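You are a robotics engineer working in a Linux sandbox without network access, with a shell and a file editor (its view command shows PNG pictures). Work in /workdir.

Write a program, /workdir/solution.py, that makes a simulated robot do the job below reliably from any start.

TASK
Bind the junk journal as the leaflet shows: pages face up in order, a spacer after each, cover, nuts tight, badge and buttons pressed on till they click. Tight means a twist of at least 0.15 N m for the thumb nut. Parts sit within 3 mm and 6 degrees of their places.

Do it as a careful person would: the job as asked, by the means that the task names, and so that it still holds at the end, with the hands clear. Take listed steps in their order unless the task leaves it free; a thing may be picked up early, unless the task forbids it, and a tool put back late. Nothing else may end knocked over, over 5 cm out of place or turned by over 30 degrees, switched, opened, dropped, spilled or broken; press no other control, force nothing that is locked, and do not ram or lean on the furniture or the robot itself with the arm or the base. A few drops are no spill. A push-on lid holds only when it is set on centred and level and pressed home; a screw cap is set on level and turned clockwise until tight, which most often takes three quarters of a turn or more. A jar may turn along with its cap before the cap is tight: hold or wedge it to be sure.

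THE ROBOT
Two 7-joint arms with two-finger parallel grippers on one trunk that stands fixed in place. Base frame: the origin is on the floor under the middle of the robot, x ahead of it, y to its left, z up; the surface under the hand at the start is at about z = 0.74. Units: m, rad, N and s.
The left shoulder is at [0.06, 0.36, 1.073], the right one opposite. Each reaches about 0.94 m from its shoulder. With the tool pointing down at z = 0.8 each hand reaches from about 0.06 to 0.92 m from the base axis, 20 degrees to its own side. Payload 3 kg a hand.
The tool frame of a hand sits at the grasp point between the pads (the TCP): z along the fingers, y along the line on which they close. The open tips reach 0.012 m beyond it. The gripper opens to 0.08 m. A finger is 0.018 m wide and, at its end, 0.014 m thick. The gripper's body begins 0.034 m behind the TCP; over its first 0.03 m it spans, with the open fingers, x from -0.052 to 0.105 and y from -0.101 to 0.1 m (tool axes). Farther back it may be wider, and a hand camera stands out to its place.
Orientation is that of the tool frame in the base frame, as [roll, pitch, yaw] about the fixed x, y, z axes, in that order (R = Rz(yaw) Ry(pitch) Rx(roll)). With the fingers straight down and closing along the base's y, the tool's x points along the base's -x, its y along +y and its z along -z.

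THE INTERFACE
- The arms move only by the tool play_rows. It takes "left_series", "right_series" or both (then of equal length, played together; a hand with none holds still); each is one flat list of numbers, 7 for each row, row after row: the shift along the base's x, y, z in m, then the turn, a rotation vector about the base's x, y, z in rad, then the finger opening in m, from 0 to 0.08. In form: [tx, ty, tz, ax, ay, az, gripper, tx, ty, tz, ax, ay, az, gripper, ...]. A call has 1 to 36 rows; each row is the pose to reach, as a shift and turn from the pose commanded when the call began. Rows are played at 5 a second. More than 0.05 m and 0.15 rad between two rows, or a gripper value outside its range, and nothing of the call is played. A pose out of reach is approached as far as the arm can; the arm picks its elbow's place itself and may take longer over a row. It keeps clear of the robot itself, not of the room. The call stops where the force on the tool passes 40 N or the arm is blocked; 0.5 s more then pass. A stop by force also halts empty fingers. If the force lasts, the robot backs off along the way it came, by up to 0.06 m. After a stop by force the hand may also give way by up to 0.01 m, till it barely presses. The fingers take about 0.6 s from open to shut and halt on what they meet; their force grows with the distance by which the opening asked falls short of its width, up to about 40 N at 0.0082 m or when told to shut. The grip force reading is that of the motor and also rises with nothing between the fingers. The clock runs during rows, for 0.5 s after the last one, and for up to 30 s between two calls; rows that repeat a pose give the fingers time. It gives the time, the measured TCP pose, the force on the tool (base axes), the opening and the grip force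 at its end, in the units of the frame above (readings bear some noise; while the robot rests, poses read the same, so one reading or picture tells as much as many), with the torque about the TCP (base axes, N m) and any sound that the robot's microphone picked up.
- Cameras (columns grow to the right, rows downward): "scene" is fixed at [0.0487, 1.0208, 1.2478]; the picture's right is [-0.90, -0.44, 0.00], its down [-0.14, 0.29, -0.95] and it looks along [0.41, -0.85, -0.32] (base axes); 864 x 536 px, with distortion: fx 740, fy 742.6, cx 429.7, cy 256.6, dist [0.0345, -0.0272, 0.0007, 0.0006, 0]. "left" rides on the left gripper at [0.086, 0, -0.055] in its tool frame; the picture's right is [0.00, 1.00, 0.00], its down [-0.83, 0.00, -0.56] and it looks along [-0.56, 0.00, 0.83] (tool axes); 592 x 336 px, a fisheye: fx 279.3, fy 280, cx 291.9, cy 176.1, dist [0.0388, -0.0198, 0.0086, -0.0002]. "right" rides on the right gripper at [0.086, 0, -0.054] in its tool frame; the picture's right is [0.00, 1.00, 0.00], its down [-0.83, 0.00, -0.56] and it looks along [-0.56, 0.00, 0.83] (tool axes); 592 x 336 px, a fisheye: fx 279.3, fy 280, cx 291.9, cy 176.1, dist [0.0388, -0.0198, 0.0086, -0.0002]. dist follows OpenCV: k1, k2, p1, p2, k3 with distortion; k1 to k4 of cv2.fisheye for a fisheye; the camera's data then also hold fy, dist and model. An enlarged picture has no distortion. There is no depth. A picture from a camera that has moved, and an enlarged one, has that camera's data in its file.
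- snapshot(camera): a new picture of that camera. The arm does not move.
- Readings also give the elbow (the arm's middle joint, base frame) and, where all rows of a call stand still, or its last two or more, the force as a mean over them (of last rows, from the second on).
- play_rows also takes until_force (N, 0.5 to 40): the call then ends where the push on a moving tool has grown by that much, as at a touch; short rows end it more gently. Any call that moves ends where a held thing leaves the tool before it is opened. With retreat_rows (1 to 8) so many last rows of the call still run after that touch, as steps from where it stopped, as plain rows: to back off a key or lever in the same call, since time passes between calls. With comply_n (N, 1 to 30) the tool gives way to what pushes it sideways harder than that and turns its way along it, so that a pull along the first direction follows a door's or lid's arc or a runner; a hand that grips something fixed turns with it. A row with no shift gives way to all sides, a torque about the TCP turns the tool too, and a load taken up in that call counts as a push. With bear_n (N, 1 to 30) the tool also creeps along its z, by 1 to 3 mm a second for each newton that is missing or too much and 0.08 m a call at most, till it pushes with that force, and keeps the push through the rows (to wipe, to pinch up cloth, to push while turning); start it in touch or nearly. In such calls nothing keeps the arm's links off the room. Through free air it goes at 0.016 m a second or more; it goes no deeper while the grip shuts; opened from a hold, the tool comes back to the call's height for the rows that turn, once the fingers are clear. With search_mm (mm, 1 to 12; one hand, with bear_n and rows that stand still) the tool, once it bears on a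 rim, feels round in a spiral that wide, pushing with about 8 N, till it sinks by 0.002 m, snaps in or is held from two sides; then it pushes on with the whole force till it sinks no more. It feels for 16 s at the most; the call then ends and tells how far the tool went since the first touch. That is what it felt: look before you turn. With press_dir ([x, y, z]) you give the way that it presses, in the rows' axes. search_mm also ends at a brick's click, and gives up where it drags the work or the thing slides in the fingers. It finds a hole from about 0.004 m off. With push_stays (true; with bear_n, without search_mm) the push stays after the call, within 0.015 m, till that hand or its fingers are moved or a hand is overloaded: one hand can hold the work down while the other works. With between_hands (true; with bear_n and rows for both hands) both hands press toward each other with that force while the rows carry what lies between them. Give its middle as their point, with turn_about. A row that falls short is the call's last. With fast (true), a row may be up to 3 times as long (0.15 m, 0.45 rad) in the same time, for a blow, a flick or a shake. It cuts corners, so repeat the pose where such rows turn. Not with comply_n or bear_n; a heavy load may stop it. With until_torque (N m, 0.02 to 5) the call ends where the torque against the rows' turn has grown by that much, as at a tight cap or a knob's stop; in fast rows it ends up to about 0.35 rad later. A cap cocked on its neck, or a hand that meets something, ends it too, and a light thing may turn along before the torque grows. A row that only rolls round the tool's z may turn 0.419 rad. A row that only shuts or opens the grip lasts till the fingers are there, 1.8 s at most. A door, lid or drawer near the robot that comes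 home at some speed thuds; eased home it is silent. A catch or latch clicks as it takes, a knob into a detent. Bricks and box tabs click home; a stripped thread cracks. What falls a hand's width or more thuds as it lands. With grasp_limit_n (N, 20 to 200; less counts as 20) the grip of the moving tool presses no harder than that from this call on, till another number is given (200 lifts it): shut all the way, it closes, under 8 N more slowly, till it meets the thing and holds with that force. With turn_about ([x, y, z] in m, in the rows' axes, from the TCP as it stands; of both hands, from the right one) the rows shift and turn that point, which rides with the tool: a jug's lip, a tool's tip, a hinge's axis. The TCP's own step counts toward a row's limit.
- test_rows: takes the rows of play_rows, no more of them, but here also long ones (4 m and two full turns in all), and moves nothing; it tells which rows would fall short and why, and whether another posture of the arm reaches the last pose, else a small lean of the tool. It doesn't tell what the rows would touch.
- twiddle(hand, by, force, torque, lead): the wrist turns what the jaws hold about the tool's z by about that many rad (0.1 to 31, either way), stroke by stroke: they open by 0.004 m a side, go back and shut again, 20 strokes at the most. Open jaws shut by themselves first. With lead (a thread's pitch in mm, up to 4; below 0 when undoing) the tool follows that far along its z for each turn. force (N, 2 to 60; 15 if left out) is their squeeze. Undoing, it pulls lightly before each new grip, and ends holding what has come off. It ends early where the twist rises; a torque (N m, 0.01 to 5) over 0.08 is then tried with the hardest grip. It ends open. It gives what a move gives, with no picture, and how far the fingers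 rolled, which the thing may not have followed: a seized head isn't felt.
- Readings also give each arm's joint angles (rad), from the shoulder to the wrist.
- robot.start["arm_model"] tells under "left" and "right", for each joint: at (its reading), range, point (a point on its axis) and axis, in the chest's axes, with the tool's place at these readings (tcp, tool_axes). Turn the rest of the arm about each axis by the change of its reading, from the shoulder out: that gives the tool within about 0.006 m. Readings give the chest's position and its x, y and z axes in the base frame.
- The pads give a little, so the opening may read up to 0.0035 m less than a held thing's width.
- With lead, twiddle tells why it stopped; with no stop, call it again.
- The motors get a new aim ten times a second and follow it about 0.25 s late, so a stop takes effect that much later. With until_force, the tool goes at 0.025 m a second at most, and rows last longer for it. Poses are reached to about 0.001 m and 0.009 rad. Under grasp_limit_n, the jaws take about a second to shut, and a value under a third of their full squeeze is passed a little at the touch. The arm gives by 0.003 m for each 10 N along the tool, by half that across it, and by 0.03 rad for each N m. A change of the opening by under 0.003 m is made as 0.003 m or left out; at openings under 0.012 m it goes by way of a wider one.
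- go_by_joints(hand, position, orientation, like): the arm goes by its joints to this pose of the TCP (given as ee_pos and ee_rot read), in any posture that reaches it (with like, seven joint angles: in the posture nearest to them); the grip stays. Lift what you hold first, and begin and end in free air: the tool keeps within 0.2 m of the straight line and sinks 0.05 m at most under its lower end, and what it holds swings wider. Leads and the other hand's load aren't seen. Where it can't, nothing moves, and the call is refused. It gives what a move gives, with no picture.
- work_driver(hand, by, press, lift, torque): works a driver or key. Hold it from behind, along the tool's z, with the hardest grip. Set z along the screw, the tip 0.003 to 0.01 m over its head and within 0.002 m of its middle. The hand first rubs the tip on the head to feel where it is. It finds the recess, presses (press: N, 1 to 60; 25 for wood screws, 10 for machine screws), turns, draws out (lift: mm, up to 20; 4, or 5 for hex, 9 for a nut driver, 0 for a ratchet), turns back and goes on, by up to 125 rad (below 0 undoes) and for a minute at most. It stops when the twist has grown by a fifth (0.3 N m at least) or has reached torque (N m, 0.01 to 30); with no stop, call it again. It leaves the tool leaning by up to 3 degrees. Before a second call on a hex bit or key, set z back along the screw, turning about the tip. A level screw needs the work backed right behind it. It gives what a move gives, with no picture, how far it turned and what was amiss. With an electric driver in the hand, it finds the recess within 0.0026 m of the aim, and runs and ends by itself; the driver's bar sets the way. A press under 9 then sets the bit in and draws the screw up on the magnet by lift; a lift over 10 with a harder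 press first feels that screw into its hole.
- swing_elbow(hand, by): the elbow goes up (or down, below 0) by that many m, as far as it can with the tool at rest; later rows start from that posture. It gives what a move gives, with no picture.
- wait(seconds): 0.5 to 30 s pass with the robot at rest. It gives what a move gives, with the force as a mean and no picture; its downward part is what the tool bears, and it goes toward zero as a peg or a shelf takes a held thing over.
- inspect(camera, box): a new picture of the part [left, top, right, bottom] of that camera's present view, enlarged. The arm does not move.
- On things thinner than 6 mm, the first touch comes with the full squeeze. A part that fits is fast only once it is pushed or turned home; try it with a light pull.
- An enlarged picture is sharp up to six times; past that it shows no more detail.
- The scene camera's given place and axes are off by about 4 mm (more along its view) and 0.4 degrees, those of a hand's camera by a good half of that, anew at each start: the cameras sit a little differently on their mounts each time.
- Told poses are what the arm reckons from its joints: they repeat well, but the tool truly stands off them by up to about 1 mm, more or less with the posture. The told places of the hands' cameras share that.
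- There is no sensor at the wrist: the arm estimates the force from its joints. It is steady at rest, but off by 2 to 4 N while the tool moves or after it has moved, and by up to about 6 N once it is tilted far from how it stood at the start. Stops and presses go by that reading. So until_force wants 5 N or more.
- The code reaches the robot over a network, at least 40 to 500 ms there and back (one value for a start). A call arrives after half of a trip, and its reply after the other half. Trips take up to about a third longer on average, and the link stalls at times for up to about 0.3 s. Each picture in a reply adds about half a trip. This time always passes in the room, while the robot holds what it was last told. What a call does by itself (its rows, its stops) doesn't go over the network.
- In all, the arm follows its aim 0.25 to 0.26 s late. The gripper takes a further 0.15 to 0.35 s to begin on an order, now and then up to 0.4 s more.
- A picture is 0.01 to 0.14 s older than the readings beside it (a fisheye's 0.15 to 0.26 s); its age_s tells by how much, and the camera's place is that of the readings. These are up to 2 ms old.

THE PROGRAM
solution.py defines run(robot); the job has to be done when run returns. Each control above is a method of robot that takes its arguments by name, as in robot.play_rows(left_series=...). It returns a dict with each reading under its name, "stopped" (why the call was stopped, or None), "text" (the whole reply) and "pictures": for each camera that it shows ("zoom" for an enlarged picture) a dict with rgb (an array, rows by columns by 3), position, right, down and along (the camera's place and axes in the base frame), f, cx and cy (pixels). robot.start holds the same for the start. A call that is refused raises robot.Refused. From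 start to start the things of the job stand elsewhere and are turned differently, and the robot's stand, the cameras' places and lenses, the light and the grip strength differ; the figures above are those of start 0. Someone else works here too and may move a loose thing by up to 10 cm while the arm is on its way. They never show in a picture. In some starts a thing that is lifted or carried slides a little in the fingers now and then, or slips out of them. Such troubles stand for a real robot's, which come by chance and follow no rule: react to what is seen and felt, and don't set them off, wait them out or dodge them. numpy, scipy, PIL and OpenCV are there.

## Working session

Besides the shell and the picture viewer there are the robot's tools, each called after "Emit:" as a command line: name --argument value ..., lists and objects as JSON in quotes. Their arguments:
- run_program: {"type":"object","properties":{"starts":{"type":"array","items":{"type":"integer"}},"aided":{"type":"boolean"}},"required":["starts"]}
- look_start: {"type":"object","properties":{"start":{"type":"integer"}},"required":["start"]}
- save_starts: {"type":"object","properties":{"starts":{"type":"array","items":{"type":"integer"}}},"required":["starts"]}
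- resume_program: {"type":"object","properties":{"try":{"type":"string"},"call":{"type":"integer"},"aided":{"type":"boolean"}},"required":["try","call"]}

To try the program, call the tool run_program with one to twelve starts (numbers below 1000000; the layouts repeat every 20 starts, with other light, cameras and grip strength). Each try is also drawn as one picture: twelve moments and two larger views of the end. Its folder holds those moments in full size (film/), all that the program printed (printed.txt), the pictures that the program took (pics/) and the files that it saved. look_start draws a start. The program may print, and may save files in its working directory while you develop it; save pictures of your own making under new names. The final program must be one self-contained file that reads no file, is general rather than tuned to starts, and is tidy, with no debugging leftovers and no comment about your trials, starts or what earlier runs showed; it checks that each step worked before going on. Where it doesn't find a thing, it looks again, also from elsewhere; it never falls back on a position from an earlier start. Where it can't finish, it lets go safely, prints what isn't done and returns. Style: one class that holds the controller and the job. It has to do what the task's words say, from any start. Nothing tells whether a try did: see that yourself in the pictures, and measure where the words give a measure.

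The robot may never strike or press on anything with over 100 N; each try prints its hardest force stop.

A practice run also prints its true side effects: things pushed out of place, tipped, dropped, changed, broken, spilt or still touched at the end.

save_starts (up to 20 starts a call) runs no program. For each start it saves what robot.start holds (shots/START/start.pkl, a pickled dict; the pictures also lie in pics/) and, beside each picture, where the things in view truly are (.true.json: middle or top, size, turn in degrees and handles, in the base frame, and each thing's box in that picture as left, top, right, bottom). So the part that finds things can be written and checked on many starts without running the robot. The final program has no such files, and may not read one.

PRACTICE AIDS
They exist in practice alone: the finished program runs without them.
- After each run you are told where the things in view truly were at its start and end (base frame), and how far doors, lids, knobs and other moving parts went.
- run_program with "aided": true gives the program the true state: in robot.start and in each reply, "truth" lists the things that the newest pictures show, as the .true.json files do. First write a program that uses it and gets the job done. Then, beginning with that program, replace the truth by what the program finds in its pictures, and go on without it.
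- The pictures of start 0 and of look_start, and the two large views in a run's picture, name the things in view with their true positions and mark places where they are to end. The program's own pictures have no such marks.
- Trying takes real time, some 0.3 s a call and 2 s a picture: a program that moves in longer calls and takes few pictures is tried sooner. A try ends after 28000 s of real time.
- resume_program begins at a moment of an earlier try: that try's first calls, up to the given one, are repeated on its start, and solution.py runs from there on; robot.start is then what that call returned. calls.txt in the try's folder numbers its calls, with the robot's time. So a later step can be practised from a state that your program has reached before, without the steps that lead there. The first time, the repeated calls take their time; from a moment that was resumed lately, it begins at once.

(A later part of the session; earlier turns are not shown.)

View /workdir/dev/sheet.png

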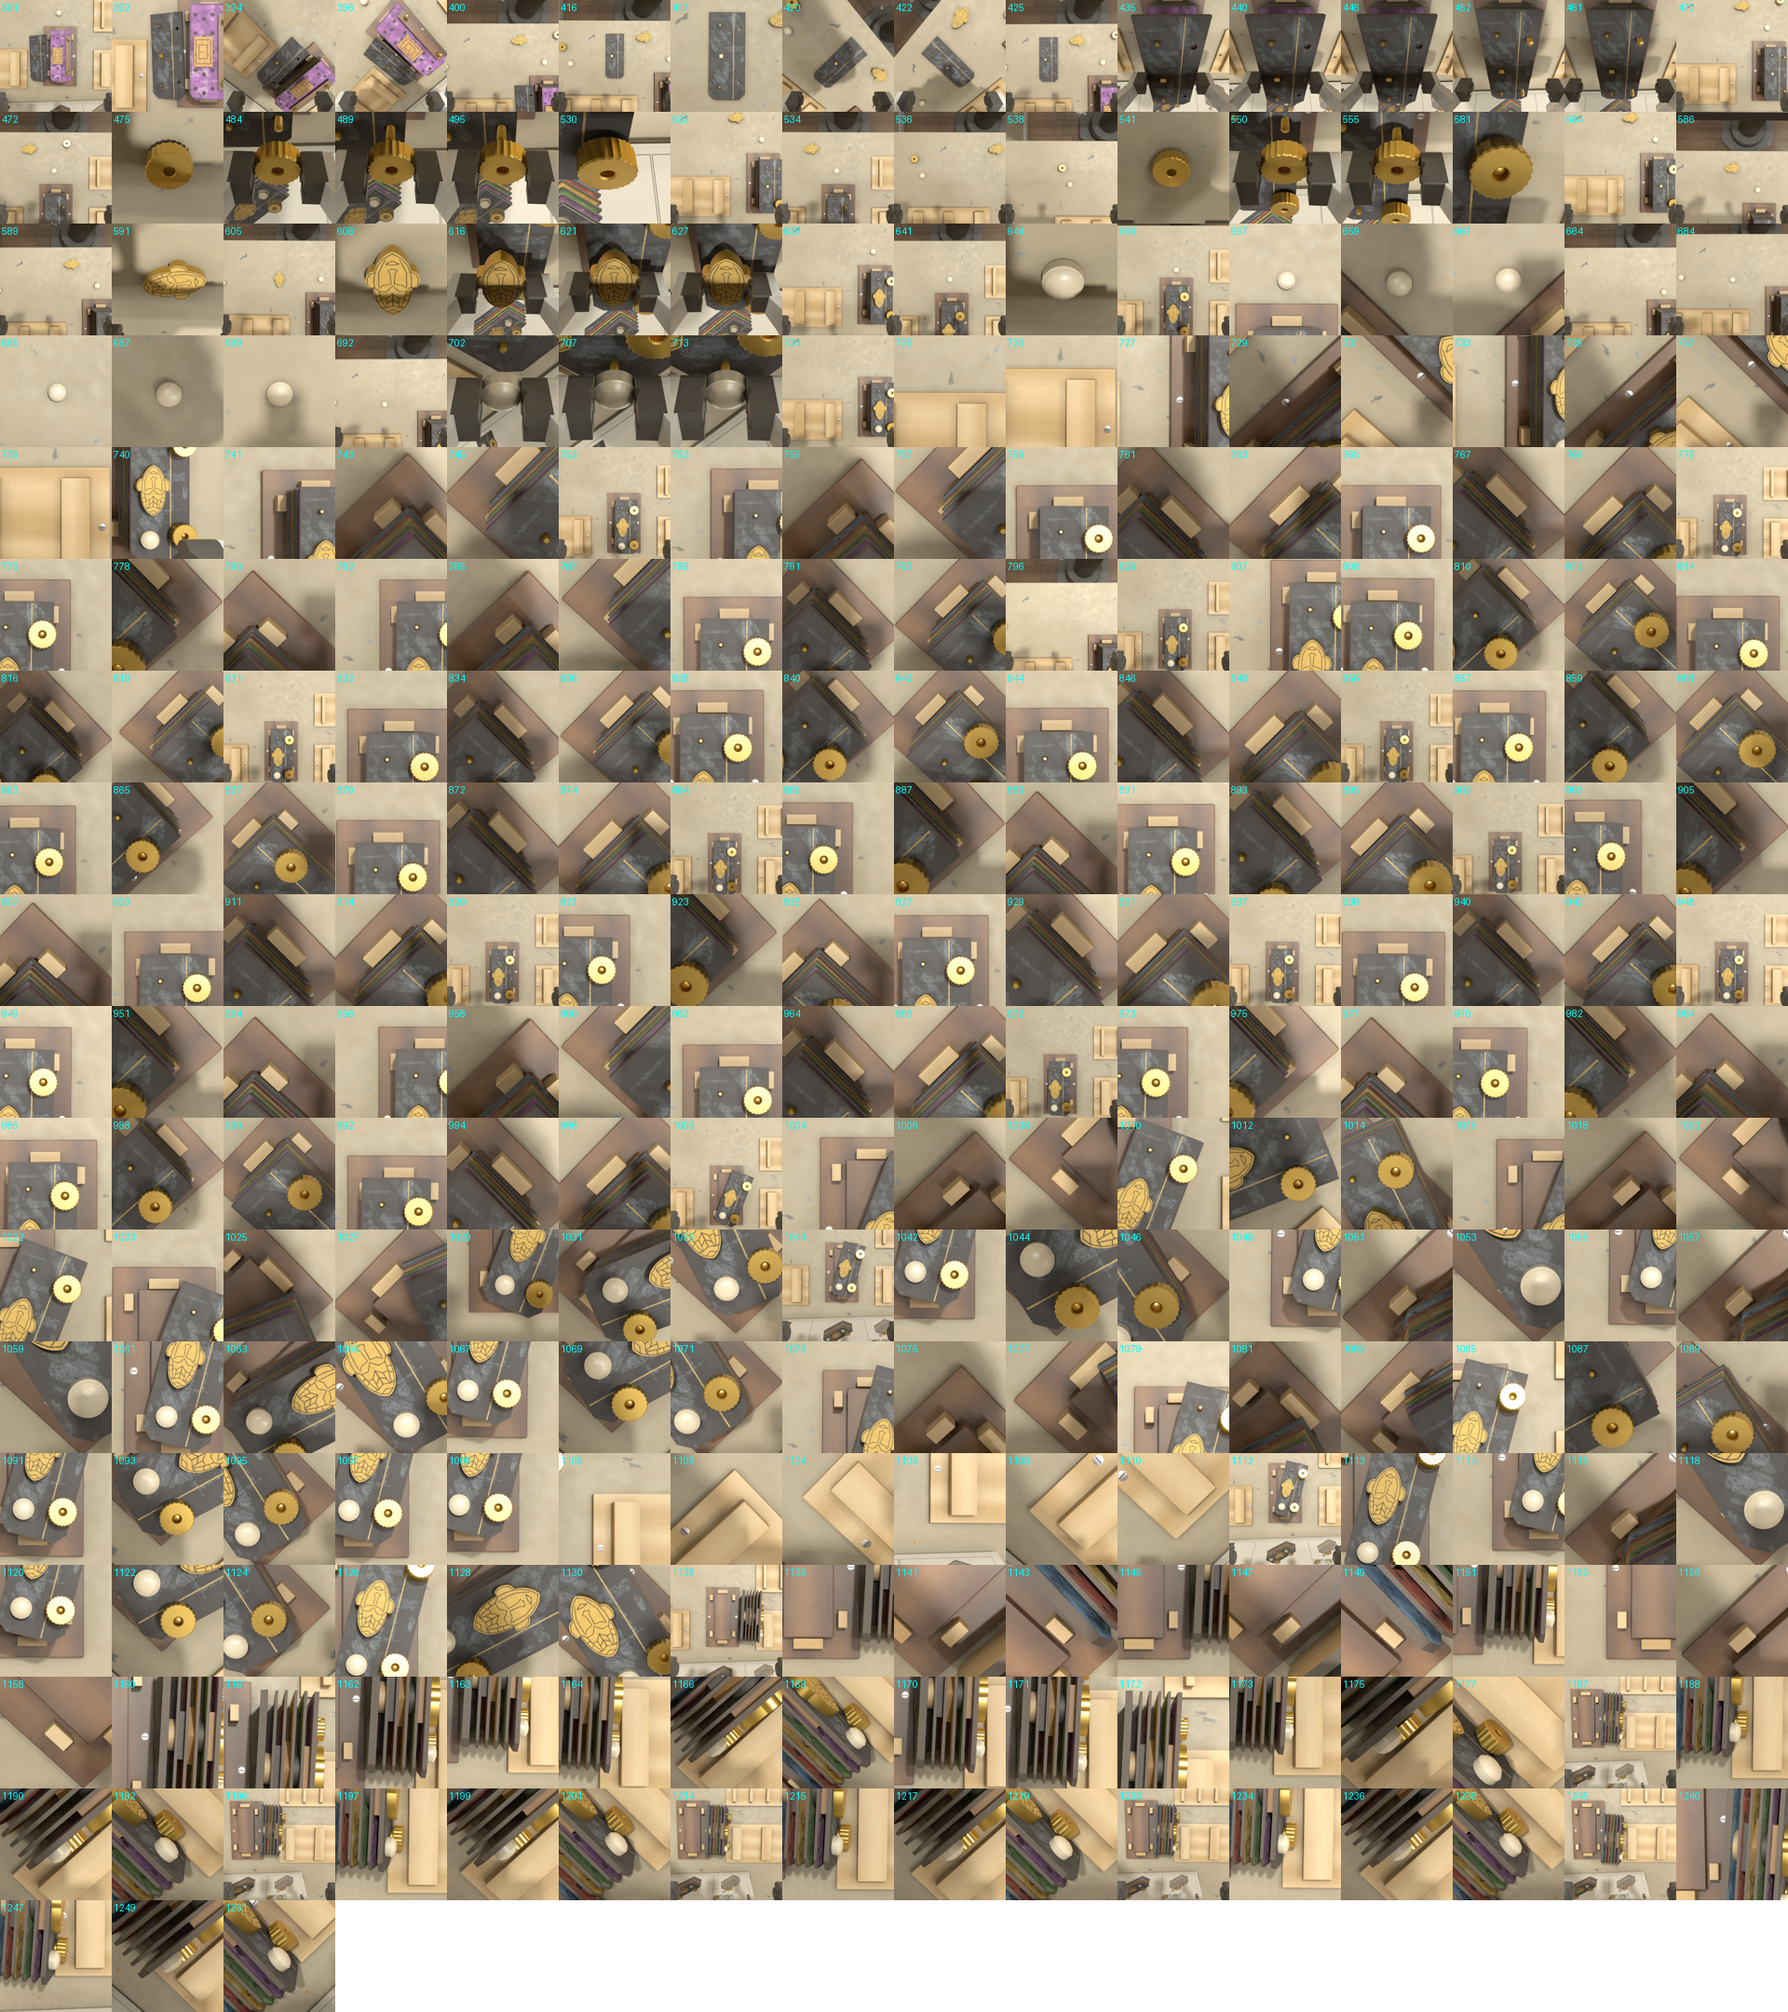

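```bash
cd /workdir; wc -l src/*.py solution.py; cmp solution.py old/solution_036.py && echo same; cat src/3_job.py
```

```text
   717 src/1_head.py
   310 src/2_ctrl.py
   629 src/3_job.py
  1620 solution.py
  3276 total
same

    # ------------------------------------------------------------ finding parts

    def hand_for(self, spot):
        """The hand on that side of the jig, if it reaches so far; in doubt, the one that is at work."""
        hands = ["left", "right"] if apply(inv(self.jig), spot)[1] > 95 - 8 * SIDE[self.hand] else ["right", "left"]
        return next((hand for hand in hands if apart(pose(*spot), pose(*SHOULDER[hand])) < 780 + 10 * (hand == self.hand)), hands[0])

    def look(self, spot):
        """An enlarged picture of the table round a spot, from above."""
        self.aim(spot, 380, yaw_of(self.jig))
        if abs(self.reading[self.hand + "_joint angles"][2]) > 1.2:
            self.swing_to(self.tool())      # the shoulder has wound itself up
        return self.close_up([spot + (x, y, 0) for x, y in box(0, 0, 170, 170)])

    def find_leaflet(self):
        """Notes the nearest long straight edge behind the jig."""
        view = self.look(apply(self.jig, [100, 0, 0]))
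        for x in range(120, 270, 12):
            score, foot = next(matches(view, "foot", turned(self.jig @ pose(x), range(-16, 17)), 7, 1.0))
            if score > 0.55:
                self.leaflet = inv(self.jig) @ foot
                self.note("leaflet", six_of(self.leaflet), score)
                return

    def is_loose(self, name, where):
        """Whether what is seen there can be a loose part: not drawn on the leaflet, not fitted, and neither sunk nor in mid-air."""
        kind, local = kind_of(name), inv(self.book()) @ where
        middle, (x, y, z) = middle_of(kind, local), points_of(kind, local).T
        drawn = middle[0] > 145 and apply(inv(self.leaflet), middle)[0] > 0
        fitted = any(SHAPES[kind_of(other)]["outline"] is SHAPES[kind]["outline"] and apart(place, pose(*middle)) < 6
                     and (middle[2] < place[2, 3] + 7 or not is_long(kind)) for other, place in self.fitted)
        floor = max([BACK_TOP] + [place[2, 3] for _, place in self.fitted]) if to_book(*middle[:2]) < -2 else 0
        rests = middle[2] > floor - 8 and z.min() < (POST_TOP + 8 if to_book(x, y).min() < 0 else 32)
        return abs(middle[1]) < ROOM - 80 and not drawn and not fitted and (rests or not is_long(kind))

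    def flat_parts(self, view, kind, spot):
        """The names and poses of the loose parts of a kind that lie face up round a spot."""
        for score, where in sightings(view, kind, np.r_[spot[:2], self.table], 170):
            x, y, _ = apply(inv(self.jig), where[:3, 3])
            names = [name for name in (PAGE_ORDER if kind == "page" else [kind]) if has_colour(view, name, where)]
            self.note("  sighting", kind, names, score, six_of(inv(self.jig) @ where))
            if names and self.is_loose(names[0], where) and to_book(x, y) > (20 if is_long(kind) else 8):
                yield names[0], where

    def expect(self, name, spot):
        """Notes where to look first for a part."""
        self.hints[name].insert(0, np.r_[spot[:2], self.table])

    def find(self, name, mistaken):
        """Looks where such a part was seen, then all over the table, then closely; gives the picture and the part's pose."""
        kind = kind_of(name)
        usual = apply(self.jig, {"page": (50, 200, 0), "cover": (50, -200, 0), "spacer": (-140, 200, 0)}.get(kind, (-110, -110, 0)))
        first = (self.hints[name] + [usual])[0]
        grid = [(x, y, 0) for x in (-140, 50) for y in range(-440, 441, 220)] + [(-45, y, 0) for y in range(-330, 331, 220)]
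        for _ in range(2):
            sweep = sorted(apply(self.jig, grid), key=lambda spot: np.linalg.norm(spot - first))
            for _ in range(25):
                if not self.hints[name] and not sweep:
                    break
                spot = (self.hints[name] or sweep).pop(0)
                self.use(self.hand_for(spot))
                view = self.look(spot)
                where = self.pick_out(name, view, spot, mistaken)
                if where is not None:
                    return view, where
            self.upset.add(name)
        raise Unfinished("the %s was not found" % title_of(name))

    def pick_out(self, name, view, spot, mistaken):
        """The pose of such a part near the spot that a picture shows, if there is one; others are noted for later."""
        known = [pose(*hint) for hint in self.hints[name]]
        parts = [(other, where) for other, where in self.flat_parts(view, kind_of(name), spot)
                 if other != name or name in self.upset or sum(apart(where, wrong) < 10 for wrong in mistaken) < 2]
        mine = [where for other, where in parts if other == name]
        if name in self.upset:
            found = self.search(name, view, spot, mine, known)
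            parts = [(other, where) for other, where in parts if other != name]
        else:
            found = next((where for where in mine if apart(where, pose(*spot)) < 110 and self.hand_for(where[:3, 3]) == self.hand), None)
        for other, where in parts:
            hints = [hint for hint in self.hints[other] if apart(where, pose(*hint)) > 20]
            self.hints[other] = hints if where is found else hints + [at_height(where, self.table)[:3, 3]]
        return found

    def search(self, name, view, spot, flat, known):
        """Looks closely at what may be the part in any attitude, but for those known before; gives its pose, if it is there."""
        kind, lookout, tried = kind_of(name), self.tool(), [(where, 12) for where in known]
        for span in (0, 50, 170):
            roughs = [where for _, where in suspects(view, name, np.r_[spot[:2], self.table], span)] if span else flat
            fresh = (where for where in roughs if self.is_loose(name, where) and all(
                apart(along_sight(view, kind, where, other[2, 3]), other) > gap for other, gap in tried))
            for rough in itertools.islice(fresh, 5 if span == 50 else 8):
                tried.append((rough, 7))
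                if apart(self.tool(), lookout) > 5:
                    self.travel(lookout)
                where = self.scrutinize(name, rough)
                if where is not None:
                    return where
        return None

    def scrutinize(self, name, rough):
        """The pose of a part in any attitude, from above and from two sides; None if it isn't that part."""
        kind = kind_of(name)
        views = [self.close_up_round(kind, rough)]
        poses = examine(views[0], kind, rough, self.table)[:4]
        share = share_of(views, kind, poses[0])
        self.note("  suspect", name, six_of(inv(self.jig) @ poses[0]), share, evidence(views, kind, poses[0]), may_be(views[0], name, poses[0]))
        if share < 0.5 or not may_be(views[0], name, poses[0]) or not self.is_loose(name, poses[0]):
            return None
        for turn in (0.8, -0.8):
            self.aim(middle_of(kind, poses[0]), 220, yaw_of(self.jig) + turn, 0.3)
            views.append(self.close_up_round(kind, poses[0]))
        fits = [*triangulate(views, kind, poses), *triangulate(views[::-1], kind, examine(views[2], kind, poses[0], self.table)[:4])]
        coloured = kind == "page" and has_colour(views[0], name, poses[0]) and not has_colour(views[0], "back", poses[0])
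        where = max(fits, key=lambda found: evidence(views, kind, found) - 1000 * (coloured and found[2, 2] < -0.3))
        self.note("  scrutinized", name, six_of(inv(self.jig) @ where), np.degrees(np.arccos(where[2, 2])), np.array([share_of([view], kind, where) for view in views]), evidence(views, kind, where))
        if kind == "page" and not coloured:
            back_cover = np.linalg.norm(apply(inv(self.book()), where[:3, 3]) - [0, 0, BACK_TOP]) < 7
            other_page = where[2, 2] > 0.7 and not any(has_colour(view, name, where) for view in views)
            if back_cover or other_page:
                return None
        if evidence(views, kind, where) < SHAPES[kind]["sure"] or not self.is_loose(name, where):
            return None
        return settled(kind, where, self.table)

    def pin_down(self, name, view, where):
        """The pose of a part that was seen flat from above, from a second picture close by; None if it isn't there."""
        kind = kind_of(name)
        close = self.close_up_of(kind, where, margin=12)
        turns = [0] if is_round(kind) else np.arange(-3, 3.1, 0.75)
        guesses = [guess for rise in (0, -4, 4) for guess in turned(along_sight(view, kind, where, where[2, 3] + rise), turns)]
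        guess, share = locate(close, kind, guesses, 6, slack_of(kind, lean=0.05 if is_long(kind) else 0.01))
        if not is_long(kind):
            height = min(np.arange(self.table, self.table + 25, 0.5), key=lambda z: apart(
                along_sight(view, kind, where, z), along_sight(close, kind, guess, z)))
            guess = along_sight(close, kind, guess, self.table if height < self.table + 3 else height)
            guess, share = fit([close], kind, guess, slack_of(kind, height=0.05, lean=0.01))
        self.note("pinned", name, share, six_of(inv(where) @ guess))
        if share < 0.75 or (kind == "page" and not has_colour(close, name, guess)):
            return None
        return levelled(guess) if lean_of(guess) < 0.02 else guess

    # ------------------------------------------------------------ taking parts

    def obstacles(self):
        """The jig and the book as boxes in its frame: x, y, half length, half width, top."""
        boxes = [(0, 0, 90, 50, 5), (0, 0, 68, 28, BACK_TOP)] + [(*block, BLOCK_TOP) for block in BLOCKS]
        boxes += [(x, y, 6, 6, POST_TOP + 3) for x, y in POSTS]
        for name, place in self.fitted:
            shape = SHAPES[kind_of(name)]
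            boxes.append((*place[:2, 3], *np.abs(shape["outline"]).max(axis=0), place[2, 3] + shape["top"]))
            if name in ORNAMENTS:
                boxes.append((*BADGE_STUD, *np.multiply(ORNAMENTS[name], 0.5), place[2, 3] + shape["top"] + 5))
        return boxes

    def headroom(self, tool, opening=80.0):
        """How far the gripper stays from each obstacle and from the room's side; and from the leaflet that leans behind."""
        x, y, z = apply(inv(self.book()) @ tool, np.vstack([BODY, fingers_at(opening)])).T
        gaps = [np.max([abs(x - at_x) - half_x, abs(y - at_y) - half_y, z - top], axis=0).min()
                for at_x, at_y, half_x, half_y, top in self.obstacles()]
        behind, _, up = apply(inv(self.jig @ self.leaflet) @ tool, BODY).T
        return np.array(gaps + [ROOM + 30 - abs(y).max()]), np.min(0.5 * up - behind)

    def rate_grips(self, name, where, plane, clutter, blocked=()):
        """The costs and the grips on a part, cheapest first: with most room, and doing most to bring it into the hand as needed."""
        kind = kind_of(name)
        choices = []
        for grip, cost in grips_on(name, where, self.table):
            if not in_reach(self.hand, grip.tool) or apply(grip.tool, BODY)[:, 2].min() < self.table + 7:
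                continue
            gaps, to_leaflet = self.headroom(grip.tool, grip.width + 8)
            if gaps.min() < -1.5:
                continue
            tips = [(x, side * y, TIP) for x in range(-10, 11, 2) for y in grip.width / 2 + np.arange(1, 20, 2) for side in (-1, 1)]
            cost += (30 if is_long(kind) else 100) * sample(clutter, apply(inv(plane) @ grip.tool, tips)[None, :, 1::-1] + NEARBY).mean()
            cost += np.interp(gaps, (-1.5, 3, 10), (20, 1.4, 0)).sum() + 0.15 * max(0, 10 - to_leaflet)
            cost += 0.7 * abs(self.heading(grip.tool) - yaw_of(self.jig))
            cost += 0.3 * max(0, FOLDED + 35 - np.linalg.norm(wrist_of(self.hand, grip.tool)))
            cost += sum(40 * np.exp(-apart(grip.tool, other.tool) / 35) for other in blocked
                        if abs(grip.width - other.width) < 7 and abs(grip.tool[:3, 1] @ other.tool[:3, 1]) > 0.9)
            held = inv(grip.tool) @ grip.part
            if is_backward(held):
                cost += 25 + 10 * lean_of(held)
            elif not grip.ready:
                cost += (10 if is_long(kind) else 7) + 20 * unloading(kind, held, grip.width)[1]
            choices.append((cost, grip))
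        return sorted(choices, key=lambda choice: choice[0]) or [(200.0, None)]

    def choose_grip(self, name, view, where, blocked):
        """The cost and the cheapest grip that the arm can reach; None for the grip if there is none, or too many have failed."""
        choices = self.rate_grips(name, where, *surroundings(view, kind_of(name), where), blocked)
        if choices[0][1] is None or len(blocked) > 3:
            return 200.0, None
        best = next((choice for choice in choices[:12] if self.can_reach(choice[1].tool)), choices[0])
        self.note("grip", best[1] and (six_of(inv(self.jig) @ best[1].tool @ DOWN), best[1][2:]), best[0], len(choices), [i for i, c in enumerate(choices) if c is best])
        return best

    def free_place(self, kind, hands):
        """A place on the bare table, in reach of these hands, where a part has room for the fingers on both sides."""
        spot = apply(self.jig, [-150, -60 if "left" in hands else -130, 0])
        plane = pose(*spot, yaw_of(self.jig))
        view = self.look(spot)
        colours, seen = plan_view(view, plane, 170, 1.0)
        brightness = colours.sum(axis=2)
        clutter = clutter_map(view, plane, 170) + (~seen | (brightness < 0.5 * np.median(brightness[seen])))
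        size = 2 * np.abs(SHAPES[kind]["outline"]).max(axis=0).astype(int)[::-1] + 1
        crowding = sum(weight * cv2.blur(clutter.astype(np.float32), (size + room).tolist()) for weight, room in ((3, (24, 24)), (1, (80, 50))))
        places = [(crowding[170 + x, 170 + y] + 4e-5 * np.hypot(x - 20, y), x, y) for x in range(-30, 81, 10) for y in range(-130, 131, 10)]
        for _, x, y in sorted(places):
            place = plane @ pose(x, y)
            tool = place @ pose(z=TIP) @ DOWN
            if all(FOLDED + 30 < np.linalg.norm(wrist_of(hand, tool)) < 760 for hand in hands) and self.headroom(tool)[0].min() > 15:
                return place
        raise Unfinished("there is no room to put the %s down" % kind)

    def way_out(self, name, view, where, stuck):
        """The cost and the way of the best short slide: over bare ground, to a place with room for the fingers."""
        kind = kind_of(name)
        plane, clutter = surroundings(view, kind, where)
        points = points_of(kind, inv(plane) @ where)
        choices = []
        for length, turn in itertools.product((30, 70) if is_long(kind) else (30,), np.arange(8) * np.pi / 4):
            way = apply(pose(yaw=yaw_of(where) + turn), [length, 0, 0])
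            cost = min(self.rate_grips(name, pose(*way) @ where, plane, clutter)[0][0], 100)
            cost += 0.06 * (clutter * footprint(np.vstack([points, points + way]))).sum()
< truncated lines 234-355 >
... += 1
                if self.push_down(name, place, where):
                    return False
                self.expect(name, middle)
                continue
            self.expect(name, middle)
            if self.hand_for(middle) != self.hand:
                continue
            cost, grip = self.choose_grip(name, view, where, [grip for grip in blocked if apart(grip.part, where) < 10])
            if name in self.upset and cost > (45 if is_long(kind) else 90):
                other_cost, way = self.way_out(name, view, where, [way for start, way in dragged if apart(start, where) < 15])
                if grip is None or other_cost < cost + 30:
                    self.drag(kind, where, way)
                    blocked, dragged = [], dragged + [(where, way)]
                    continue
            if grip is None:
                mistaken += [where, where]
                continue
            backward = is_backward(inv(grip.tool) @ grip.part)
            too_far = not in_reach(self.hand, self.jig @ place @ pose(z=TIP) @ DOWN)
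            if bench is None and (name in self.upset or too_far or not grip.ready):
                bench = self.free_place(kind, list(SIDE) if backward or too_far else [self.hand])
            taken = self.take(name, view, where, grip)
            if taken is None:
                mistaken.append(where)
            elif not taken:
                blocked.append(grip)
                if to_book(*apply(inv(self.jig), middle)[:2]) > 40:
                    self.hints[name].append(self.hints[name].pop(0))
            else:
                self.hints[name].pop(0)
                self.resting_place = levelled(self.tool() @ self.held) if bench is None else bench
                self.lift(15, pace=5.0)
                if grip.ready and not too_far:
                    return True
                if backward:
                    self.hand_over(name)
                self.put_down(name)
                blocked, bench = [], None
        raise Unfinished("the %s could not be picked up" % title_of(name))

    def measure_hold(self, kind):
        """Where the part sits in the fingers now; None if the picture doesn't tell. The more it has tipped, the clearer that must be."""
        view = self.close_up_of(kind, self.tool() @ self.held, margin=6 if is_long(kind) else 10)
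        guess = view["tool"] @ self.held
        where, share = fit([view], kind, guess, slack_of(kind) if is_long(kind) else slack_of(kind, 2.0, 0.1, 0.03))
        if share < 0.92:
            guesses = [guess @ pose(z=drop, pitch=pitch) for drop in (0, 2, -2, -4) for pitch in np.radians(sorted(range(-18, 19, 3), key=abs))]
            other = locate(view, kind, guesses, 10, slack_of(kind) if is_long(kind) else slack_of(kind, 2.0, 1.0, 0.03))
            if clearness(view, kind, other[0]) > clearness(view, kind, where) + max(0.04, 0.7 * lean_of(inv(guess) @ other[0])):
                where, share = other
        self.note("held", six_of(DOWN @ inv(view["tool"]) @ where) * [1, 1, 1, 57.3, 57.3, 57.3], share, clearness(view, kind, where))
        return inv(view["tool"]) @ where if share > 0.7 else None

    def line_up(self, name, hover):
        """Brings the part in the hand to a pose, going by how it sits in the fingers; puts it down if that is askew."""
        kind = kind_of(name)
        if apart(self.tool() @ self.held, hover) > 10 or lean_of(self.tool() @ self.held) > 0.05:
            self.carry(kind, at_height(hover, self.table + POST_TOP + 14) @ inv(self.held))
        for look in range(3):
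            last, held = self.held, self.measure_hold(kind)
            self.held = last if held is None else held
            if held is None or lean_of(held) > 0.15 or abs(held[0, 3]) > (16 if is_long(kind) else 6):
                self.put_down(name)
                return False
            change = np.linalg.norm(six_of(inv(last) @ held) * [1, 1, 1, 40, 40, 40])
            if look and change < 0.5 and np.linalg.norm((self.tool() @ held - hover)[:3, 3]) < 0.6:
                break
            self.settle(hover @ inv(held))
        return True

    # ------------------------------------------------------------ fitting parts

    def is_seen(self, name, place):
        """Looks at the book from above, notes where its posts stand, and tells whether the part lies at its place."""
        kind = kind_of(name)
        self.move(at_height(self.tool(), max(self.tool()[2, 3], self.table + POST_TOP + 18)), pace=20.0, rest=0)
        self.opening = 80.0
        self.travel(self.jig @ OVERLOOK)
        if is_long(kind):
            view = self.close_up(apply(self.book(), [(x, y, z) for x, y in box(0, 0, 74, 34) for z in (place[2, 3], POST_TOP)]))
            posts, share = fit([view], "posts", self.book(), (0.5, 0.5, 1e-3, 1e-5, 1e-5, 0.005), reach=1.0)
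            self.note("posts", six_of(inv(self.jig) @ posts), share)
            if share > 0.7:
                self.play_in_jig = levelled(inv(self.jig) @ posts)
        else:
            view = self.close_up_of(kind, self.book() @ place)
        where, share = fit([view], kind, self.book() @ place, (0.3, 0.3, 0.2, 0.002, 0.002, 0.004), reach=0.8)
        error = six_of(inv(self.book() @ place) @ where)
        self.note("seen?", name, error * [1, 1, 1, 57.3, 57.3, 57.3], share, clearness(view, kind, where))
        return share > 0.65 and np.linalg.norm(error[:3]) < 2 and (kind != "page" or has_colour(view, name, where))

    def is_felt(self, name, place):
        """Presses lightly on the spine where the part should be, and tells whether it has the right height."""
        kind = kind_of(name)
        if apart(self.tool(), self.book()) > 25:
            self.travel(self.jig @ OVERLOOK)
        rise = self.feel(self.book() @ pose(place[0, 3], SPINE + (2 if is_long(kind) else -7), place[2, 3] + SHAPES[kind]["top"] - 0.5))
        return abs(rise) < (2.5 if kind == "spacer" else 1.4)

    def is_fitted(self, name, place):
        return (name != "spacer" and self.is_seen(name, place)) or self.is_felt(name, place)

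    def push_down(self, name, place, where):
        """Pushes a part that has dropped onto the posts down to its place, as lifting it would pull the book out of the jig."""
        lies_there = abs(where - self.book() @ place)[2, 3] < 2.5 and lean_of(where) < 0.06
        self.note("PUSH DOWN", lies_there)
        return lies_there or (self.is_felt(name, place) and (name == "spacer" or self.is_seen(name, place)))

    def set_on_posts(self, name, place, least_tips):
        """Lowers the part in the hand over the posts, as far as it goes with the fingertips least_tips over its place."""
        for _ in range(3):
            seat = self.book() @ place
            if not self.line_up(name, self.book() @ at_height(place, POST_TOP + 5)):
                return False
            goal = seat @ inv(self.held)
            self.lower(at_height(goal, max(goal[2, 3] + 0.3, seat[2, 3] + least_tips + TIP)), force=8 if is_long(kind_of(name)) else 6)
            self.note("  down at", (self.tool() @ self.held)[2, 3] - self.table, place[2, 3])
            # A nut that is over the tip of its post may have caught the thread, and would lift the book.
            if (self.tool() @ self.held - seat)[2, 3] < (8.5 if name == "nut" else least_tips + 6):
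                if name == "nut" or (off_posts("page", self.play_in_jig) < 1.5 and self.play_in_jig[2, 3] < 1.5):
                    return True
                self.draw_home()
            self.lift(7, pace=4.0)
        self.put_down(name)
        self.square_up(place)
        self.find_posts()
        return False

    def draw_home(self):
        """Stirs the book by the part that is held on its posts, so that the back cover drops between the jig's blocks."""
        home = at_height(self.jig @ inv(self.book()) @ self.tool(), self.tool()[2, 3] + 1)
        self.move(*[pose(x, y) @ home for x, y in circle(0, 0, 1.8, 8)], home, pace=1.5)
        self.note("DRAWN HOME", self.reading["stopped"])
        self.play_in_jig = np.eye(4)

    def square_up(self, place):
        """Nudges the pages under a place from both sides, in case the back cover has come up on the jig's blocks."""
        tool = self.jig @ pose(z=max(25, place[2, 3] - 30) + TIP) @ DOWN
        self.opening = 80.0
        self.travel(self.jig @ OVERLOOK)
        left = self.lower(tool)
        self.note("SQUARE UP", left)
        if left < 2:
            self.set_fingers(57.0)
            self.move(*[pose(y=y) @ tool for y in (2.5, -2.5, 2.5, -2.5, 0)], pace=1.5)
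            self.set_fingers(80.0)
            self.play_in_jig = np.eye(4)
        self.move(self.jig @ OVERLOOK, pace=20.0)

    def thread(self, name, place):
        """Slides the page, spacer or cover in the hand down the posts; the fingers stay over the ornament below."""
        if not self.set_on_posts(name, place, 6.0 if name == "spacer" else 0.3):
            return False
        self.release()
        if self.is_felt(name, place) if name == "spacer" else self.is_seen(name, place):
            return True
        self.square_up(place)
        if not self.is_fitted(name, place):
            raise Slipped
        return True

    def turn_nut(self, place, by, twist):
        """Turns the nut on its post; tells whether it met the twist."""
        # The fingertips pass over the button's stud.
        self.settle(pose(*(self.book() @ place)[:3, 3], yaw_of(self.tool() @ DOWN)) @ pose(z=7.0 + TIP) @ DOWN)
        self.reading = self.robot.twiddle(hand=self.hand, by=by, force=40, torque=twist, lead=0.8 * np.sign(by))
        self.opening = self.width()
        self.note("  twiddle", twist, six_of(inv(self.book() @ place) @ self.tool() @ DOWN), self.reading["text"].split("fingers rolled")[-1].replace("\n", " ")[:90])
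        if "hold nothing" in str(self.reading["stopped"]):
            raise Slipped
        return "twist" in str(self.reading["stopped"]) or "too hard" in str(self.reading["stopped"])

    def screw_on(self, name, place):
        """Sets the nut in the hand on its post and turns it until it is tight."""
        twist = float(np.clip(TWIST_PER_GRIP * self.reading[self.hand + "_finger_force"], *TWISTS))
        if not self.set_on_posts(name, place, 0.0):
            return False
        self.held = None
        self.set_fingers(34.0)
        stops = 0
        for _ in range(12):
            stops += self.turn_nut(place, 3.0 if stops else 10.0, twist)
            if stops == 2:
                break
        self.release()
        if not stops:
            raise Slipped
        if stops < 2 or not self.is_fitted(name, place):
            raise Unfinished("the nut did not come down tight")
        return True

    def find_stud(self, seat):
        """Sets the part in the hand lightly on its seat, and then round it; tells whether it has sunk over the stud."""
        for x, y in [(0, 0), *circle(0, 0, -1.0, 6), *circle(0, 0, -2.0, 10), (0, 0)]:
            goal = pose(x, y) @ seat @ inv(self.held)
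            if self.tool()[2, 3] < goal[2, 3] + 8:
                self.lift(7, pace=4.0)
                self.settle(pose(z=8) @ goal)
            left = self.lower(goal, force=6)
            self.note("  down at", np.array([x, y]), six_of(inv(seat) @ self.tool() @ self.held)[:3], self.reading[self.hand + "_ft_force"])
            if left < 2.2:
                return True
        return False

    def press_on(self, name, place):
        """Presses the badge or button in the hand onto its stud until it clicks."""
        for attempt in range(4):
            seat = self.book() @ place
            if not self.line_up(name, pose(z=11) @ seat):
                return False
            self.heard = ""
            options = {} if self.find_stud(seat) and attempt % 2 == 0 else {"search_mm": 3}
            for force in (12, 21, 30):
                if "snap" not in self.heard:
                    self.play([self.tool()] * 8, bear_n=force, **options)
                    self.note("  pressed", force, six_of(inv(seat) @ self.tool() @ self.held), self.heard)
            if "snap" in self.heard:
                self.release()
                return True
            self.lift(18, pace=4.0)
        self.put_down(name)
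        return False

    def add(self, name, place, method):
        """Fetches a part and fits it by the method. One that gets away may have dropped into place; else it is sought."""
        for _ in range(8):
            self.note("=====", name)
            try:
                if not self.fetch(name, place) or method(name, place):
                    return
            except Slipped:
                self.note("SLIPPED", six_of(inv(self.jig) @ self.tool() @ DOWN), self.reading["stopped"])
                print("The %s got away." % title_of(name))
                lost_at = self.tool()
                self.release()
                if is_long(kind_of(name)) and apart(lost_at, self.book() @ place) < 10 and self.is_seen(name, place):
                    return
                self.upset.add(name)
                self.expect(name, lost_at[:3, 3])
        raise Unfinished("the %s could not be fitted" % title_of(name))

    def steps(self):
        """The parts in the leaflet's order: name, place on the book, method."""
        height = BACK_TOP
        for name in [name for page in PAGE_ORDER for name in (page, "spacer")] + ["cover"]:
            yield name, pose(0, SPINE if name == "spacer" else 0, height), self.thread
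            height += SHAPES[kind_of(name)]["top"]
        for x, y in POSTS:
            yield "nut", pose(x, y, height), self.screw_on
        yield "badge", pose(*BADGE_STUD, height), self.press_on
        for x, y in BUTTON_STUDS:
            # Turned so, the fingers pass between the nut and the badge.
            yield "button", pose(x, y, height, -0.87 * np.sign(x)), self.press_on

    def bind(self):
        steps = list(self.steps())
        try:
            self.find_jig()
            for hand in ("right", "left"):
                if not any(self.calibrate(hand) for _ in range(3)):
                    raise Unfinished("the %s hand could not be calibrated on the jig" % hand)
            self.find_leaflet()
            for name, place, method in steps:
                self.add(name, place, method)
                self.fitted.append((name, place))
                if name == "cover" and self.upset:
                    self.square_up(place)
            print("The journal is bound.")
        except (Unfinished, self.robot.Refused) as trouble:
            names = [step[0] for step in steps[len(self.fitted):]]
            print("Stopped: %s. Not fitted: %s." % (trouble, ", ".join(map(title_of, names))))
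            with contextlib.suppress(Slipped, self.robot.Refused):
                if self.held is not None:
                    self.put_down(names[0])
            self.held = None
        with contextlib.suppress(self.robot.Refused):
            self.park()


def run(robot):
    Binder(robot).bind()
```

```bash
cd /workdir; sed -n 228,362p src/3_job.py
```

```text
            cost += 3 * max(0, NEAR_EDGE - apply(inv(self.jig) @ plane, points + way)[:, 0].min())
            choices.append((cost + 100 * sum(way @ other > 0.8 * length * np.linalg.norm(other) for other in stuck), way))
        self.note("  ways", [(round(c), w[:2].round().tolist()) for c, w in sorted(choices, key=lambda choice: choice[0])[:5]])
        return min(choices, key=lambda choice: choice[0])

    def drag(self, kind, where, way):
        """Draws a part along a way by the shut fingertips on its top."""
        top = SHAPES[kind]["top"] / 2 * abs(where[2, 2]) + np.abs(SHAPES[kind]["outline"]).max(axis=0)[1] * (lean_of(where) > 1.2)
        spot = middle_of(kind, where) + (0, 0, top) + where[:3, 0] * np.clip(way @ where[:3, 0], -25, 25) * is_long(kind)
        tools = [pose(*spot, yaw, pitch) @ pose(z=TIP) @ DOWN
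                 for pitch in (0.0, 0.3, -0.3, 0.55) for yaw in np.radians(sorted(range(-90, 91, 30), key=abs))]

        def room(tool):
            gaps = np.min([self.headroom(pose(*part * way + (0, 0, 8)) @ tool, 0.0)[0] for part in (0, 0.5, 1)], axis=0)
            return np.sort(np.minimum(gaps, 8))[:3].sum()

        tool = max((tool for tool in tools if in_reach(self.hand, tool)), key=room, default=None)
        self.note("DRAG", way, tool is not None and six_of(inv(self.jig) @ tool @ DOWN))
        if tool is not None:
            self.opening = 0.0
            self.travel(pose(z=35) @ tool)
            if self.lower(pose(z=-12) @ tool, force=6) > 0.5:
                self.play(self.path([pose(*way) @ self.tool()], 3.0), bear_n=5, press_dir=[0, 0, -1])
            self.lift(20)

    def close_on(self, kind, grip):
        """Goes down round a part and grips it; tells whether it is held."""
        shape = SHAPES[kind]
        self.settle(before(grip.tool, max(15, self.table + TIP + 28 - grip.tool[2, 3])))
        left = self.lower(grip.tool)
        self.note("  left over", left)
        if left > shape["top"] - shape["waist"] + shape["bite"] - min(2.6, shape["top"] / 2):
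            return False
        if self.reading["stopped"]:
            self.ease_off()
        if self.set_fingers(0.0):
            self.ease_off()
            self.set_fingers(0.0)
        self.note("  width", self.width(), self.reading[self.hand + "_finger_force"])
        if not (0.6 * grip.width if kind == "badge" else max(grip.width - 4, 0.4)) < self.width() < grip.width + 2:
            self.set_fingers(min(max(grip.width, self.width()) + 8, 80.0))
            return False
        self.held, self.grip_width = inv(self.tool()) @ grip.part, self.width()
        if is_round(kind) or kind == "spacer":
            across = self.held[1, :2]
            turn = np.arctan2(-across[0], across[1])
            self.held = self.held @ pose(yaw=turn if is_round(kind) else round(turn / np.pi) * np.pi)
        return True

    def release(self):
        """Opens the fingers a little and draws them off the part."""
        self.held = None
        self.set_fingers(min(self.width() + 8, 80.0))
        self.move(self.tool() @ pose(z=-12 - 15 * lean_of(self.tool())), pace=6.0, rest=0)

    def put_down(self, name):
        """Lays the part in the hand on its resting place, as nearly face up as it goes."""
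        kind = kind_of(name)
        tools = [unloading(kind, self.held, self.grip_width, most)[0] for most in (1.35, 0.9, 0.5)]
        goals = [self.resting_place @ pose(yaw=turn) @ tool for tool in tools for turn in sorted(np.arange(-8, 8) * np.pi / 8, key=abs)]
        goal = next((goal for goal in goals if in_reach(self.hand, goal) and abs(self.heading(goal) - yaw_of(self.jig)) < 3.2
                     and self.headroom(goal, self.grip_width + 8)[0].min() > 20 * lean_of(goal) and self.can_reach(goal)), goals[0])
        self.note("put down", six_of(inv(self.jig) @ goal @ DOWN), np.degrees(lean_of(goal @ self.held)))
        self.carry(kind, pose(z=30) @ goal)
        self.lower(goal, force=6)
        self.expect(name, self.resting_place[:3, 3])
        self.release()

    def hand_over(self, name):
        """Passes a part that is held by its back to the other hand: beside the fingers on a long one, else tip to tip."""
        giver, held, spot = self.hand, self.held, pose(self.jig[0, 3] - 50, max(self.jig[1, 3] - 110, -260), self.table + 200)
        self.cruise(at_height(self.tool(), self.table + 140), spot @ DOWN)
        self.swing_to(spot @ nudge([0, 0, 0, -SIDE[giver] * np.pi / 2, 0, 0]) @ DOWN, SIDEWAYS)
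        part, goal = self.tool() @ held, self.tool() @ nudge([0, 0, 2 * TIP - 4, np.pi, 0, 0])
        if is_long(kind_of(name)):
            goal = pose(*part[:3, 0] * np.copysign(35, -inv(held)[0, 3])) @ goal @ pose(z=4)
        self.note("HANDOVER", giver, six_of(inv(spot) @ part), self.grip_width)

        self.hand, self.held = OTHER[giver], None
        self.set_fingers(self.grip_width + 11)
        self.swing_to(pose(z=30) @ goal @ pose(z=-110), SIDEWAYS)
        self.move(goal @ pose(z=-50))
        self.settle(goal @ pose(z=-14))
        left = self.lower(goal, force=6)
        self.note("  touch", left, np.array(self.reading[giver + "_ee_pos"]) * 1000 - (part @ inv(held))[:3, 3], self.reading["stopped"])
        self.set_fingers(0.0)
        self.note("  width", left, self.width(), six_of(inv(goal) @ self.tool()), self.reading["stopped"])
        if abs(self.width() - self.grip_width) < 2:
            held, self.hand = inv(self.tool()) @ part, giver
        self.set_fingers(self.grip_width + 12)
        self.move(self.tool() @ pose(z=-40), pose(z=30) @ self.tool() @ pose(z=-110), pace=12.0)
        self.swing_to(self.parking())
        self.hand, self.held, self.opening = OTHER[self.hand], held, 0.0
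        self.use(self.hand)
        self.swing_to(spot @ DOWN)

    def take(self, name, view, where, grip):
        """Goes to a part and grips it; tells whether it is held, or None if it wasn't there any more."""
        self.opening = grip.width + 8
        above = before(grip.tool, 45)
        self.travel(above)
        if np.linalg.norm(six_of(inv(above) @ self.tool()) * [1, 1, 1, 50, 50, 50]) > 6:
            return False
        if name not in self.upset:
            pinned = self.pin_down(name, view, where)
            if pinned is None:
                return None
            grip = grip._replace(tool=pinned @ inv(where) @ grip.tool, part=pinned @ inv(where) @ grip.part)
        if self.close_on(kind_of(name), grip):
            return True
        self.move(above, pace=15.0)
        return False

    def fetch(self, name, place):
        """Takes a part so that it can be fitted, first laying it out anew if need be; False if it has dropped into place."""
        kind, blocked, mistaken, dragged, bench, pushes = kind_of(name), [], [], [], None, 0
        for _ in range(20):
            view, where = self.find(name, mistaken)
            middle = middle_of(kind, where)
            if is_long(kind) and where[2, 2] > 0.8 and off_posts(kind, inv(self.book()) @ where) < 2.5 and pushes < 2:
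                pushes += 1
                if self.push_down(name, place, where):
                    return False
                self.expect(name, middle)
                continue
            self.expect(name, middle)
            if self.hand_for(middle) != self.hand:
                continue
            cost, grip = self.choose_grip(name, view, where, [grip for grip in blocked if apart(grip.part, where) < 10])
            if name in self.upset and cost > (45 if is_long(kind) else 90):
                other_cost, way = self.way_out(name, view, where, [way for start, way in dragged if apart(start, where) < 15])
                if grip is None or other_cost < cost + 30:
                    self.drag(kind, where, way)
                    blocked, dragged = [], dragged + [(where, way)]
                    continue
```

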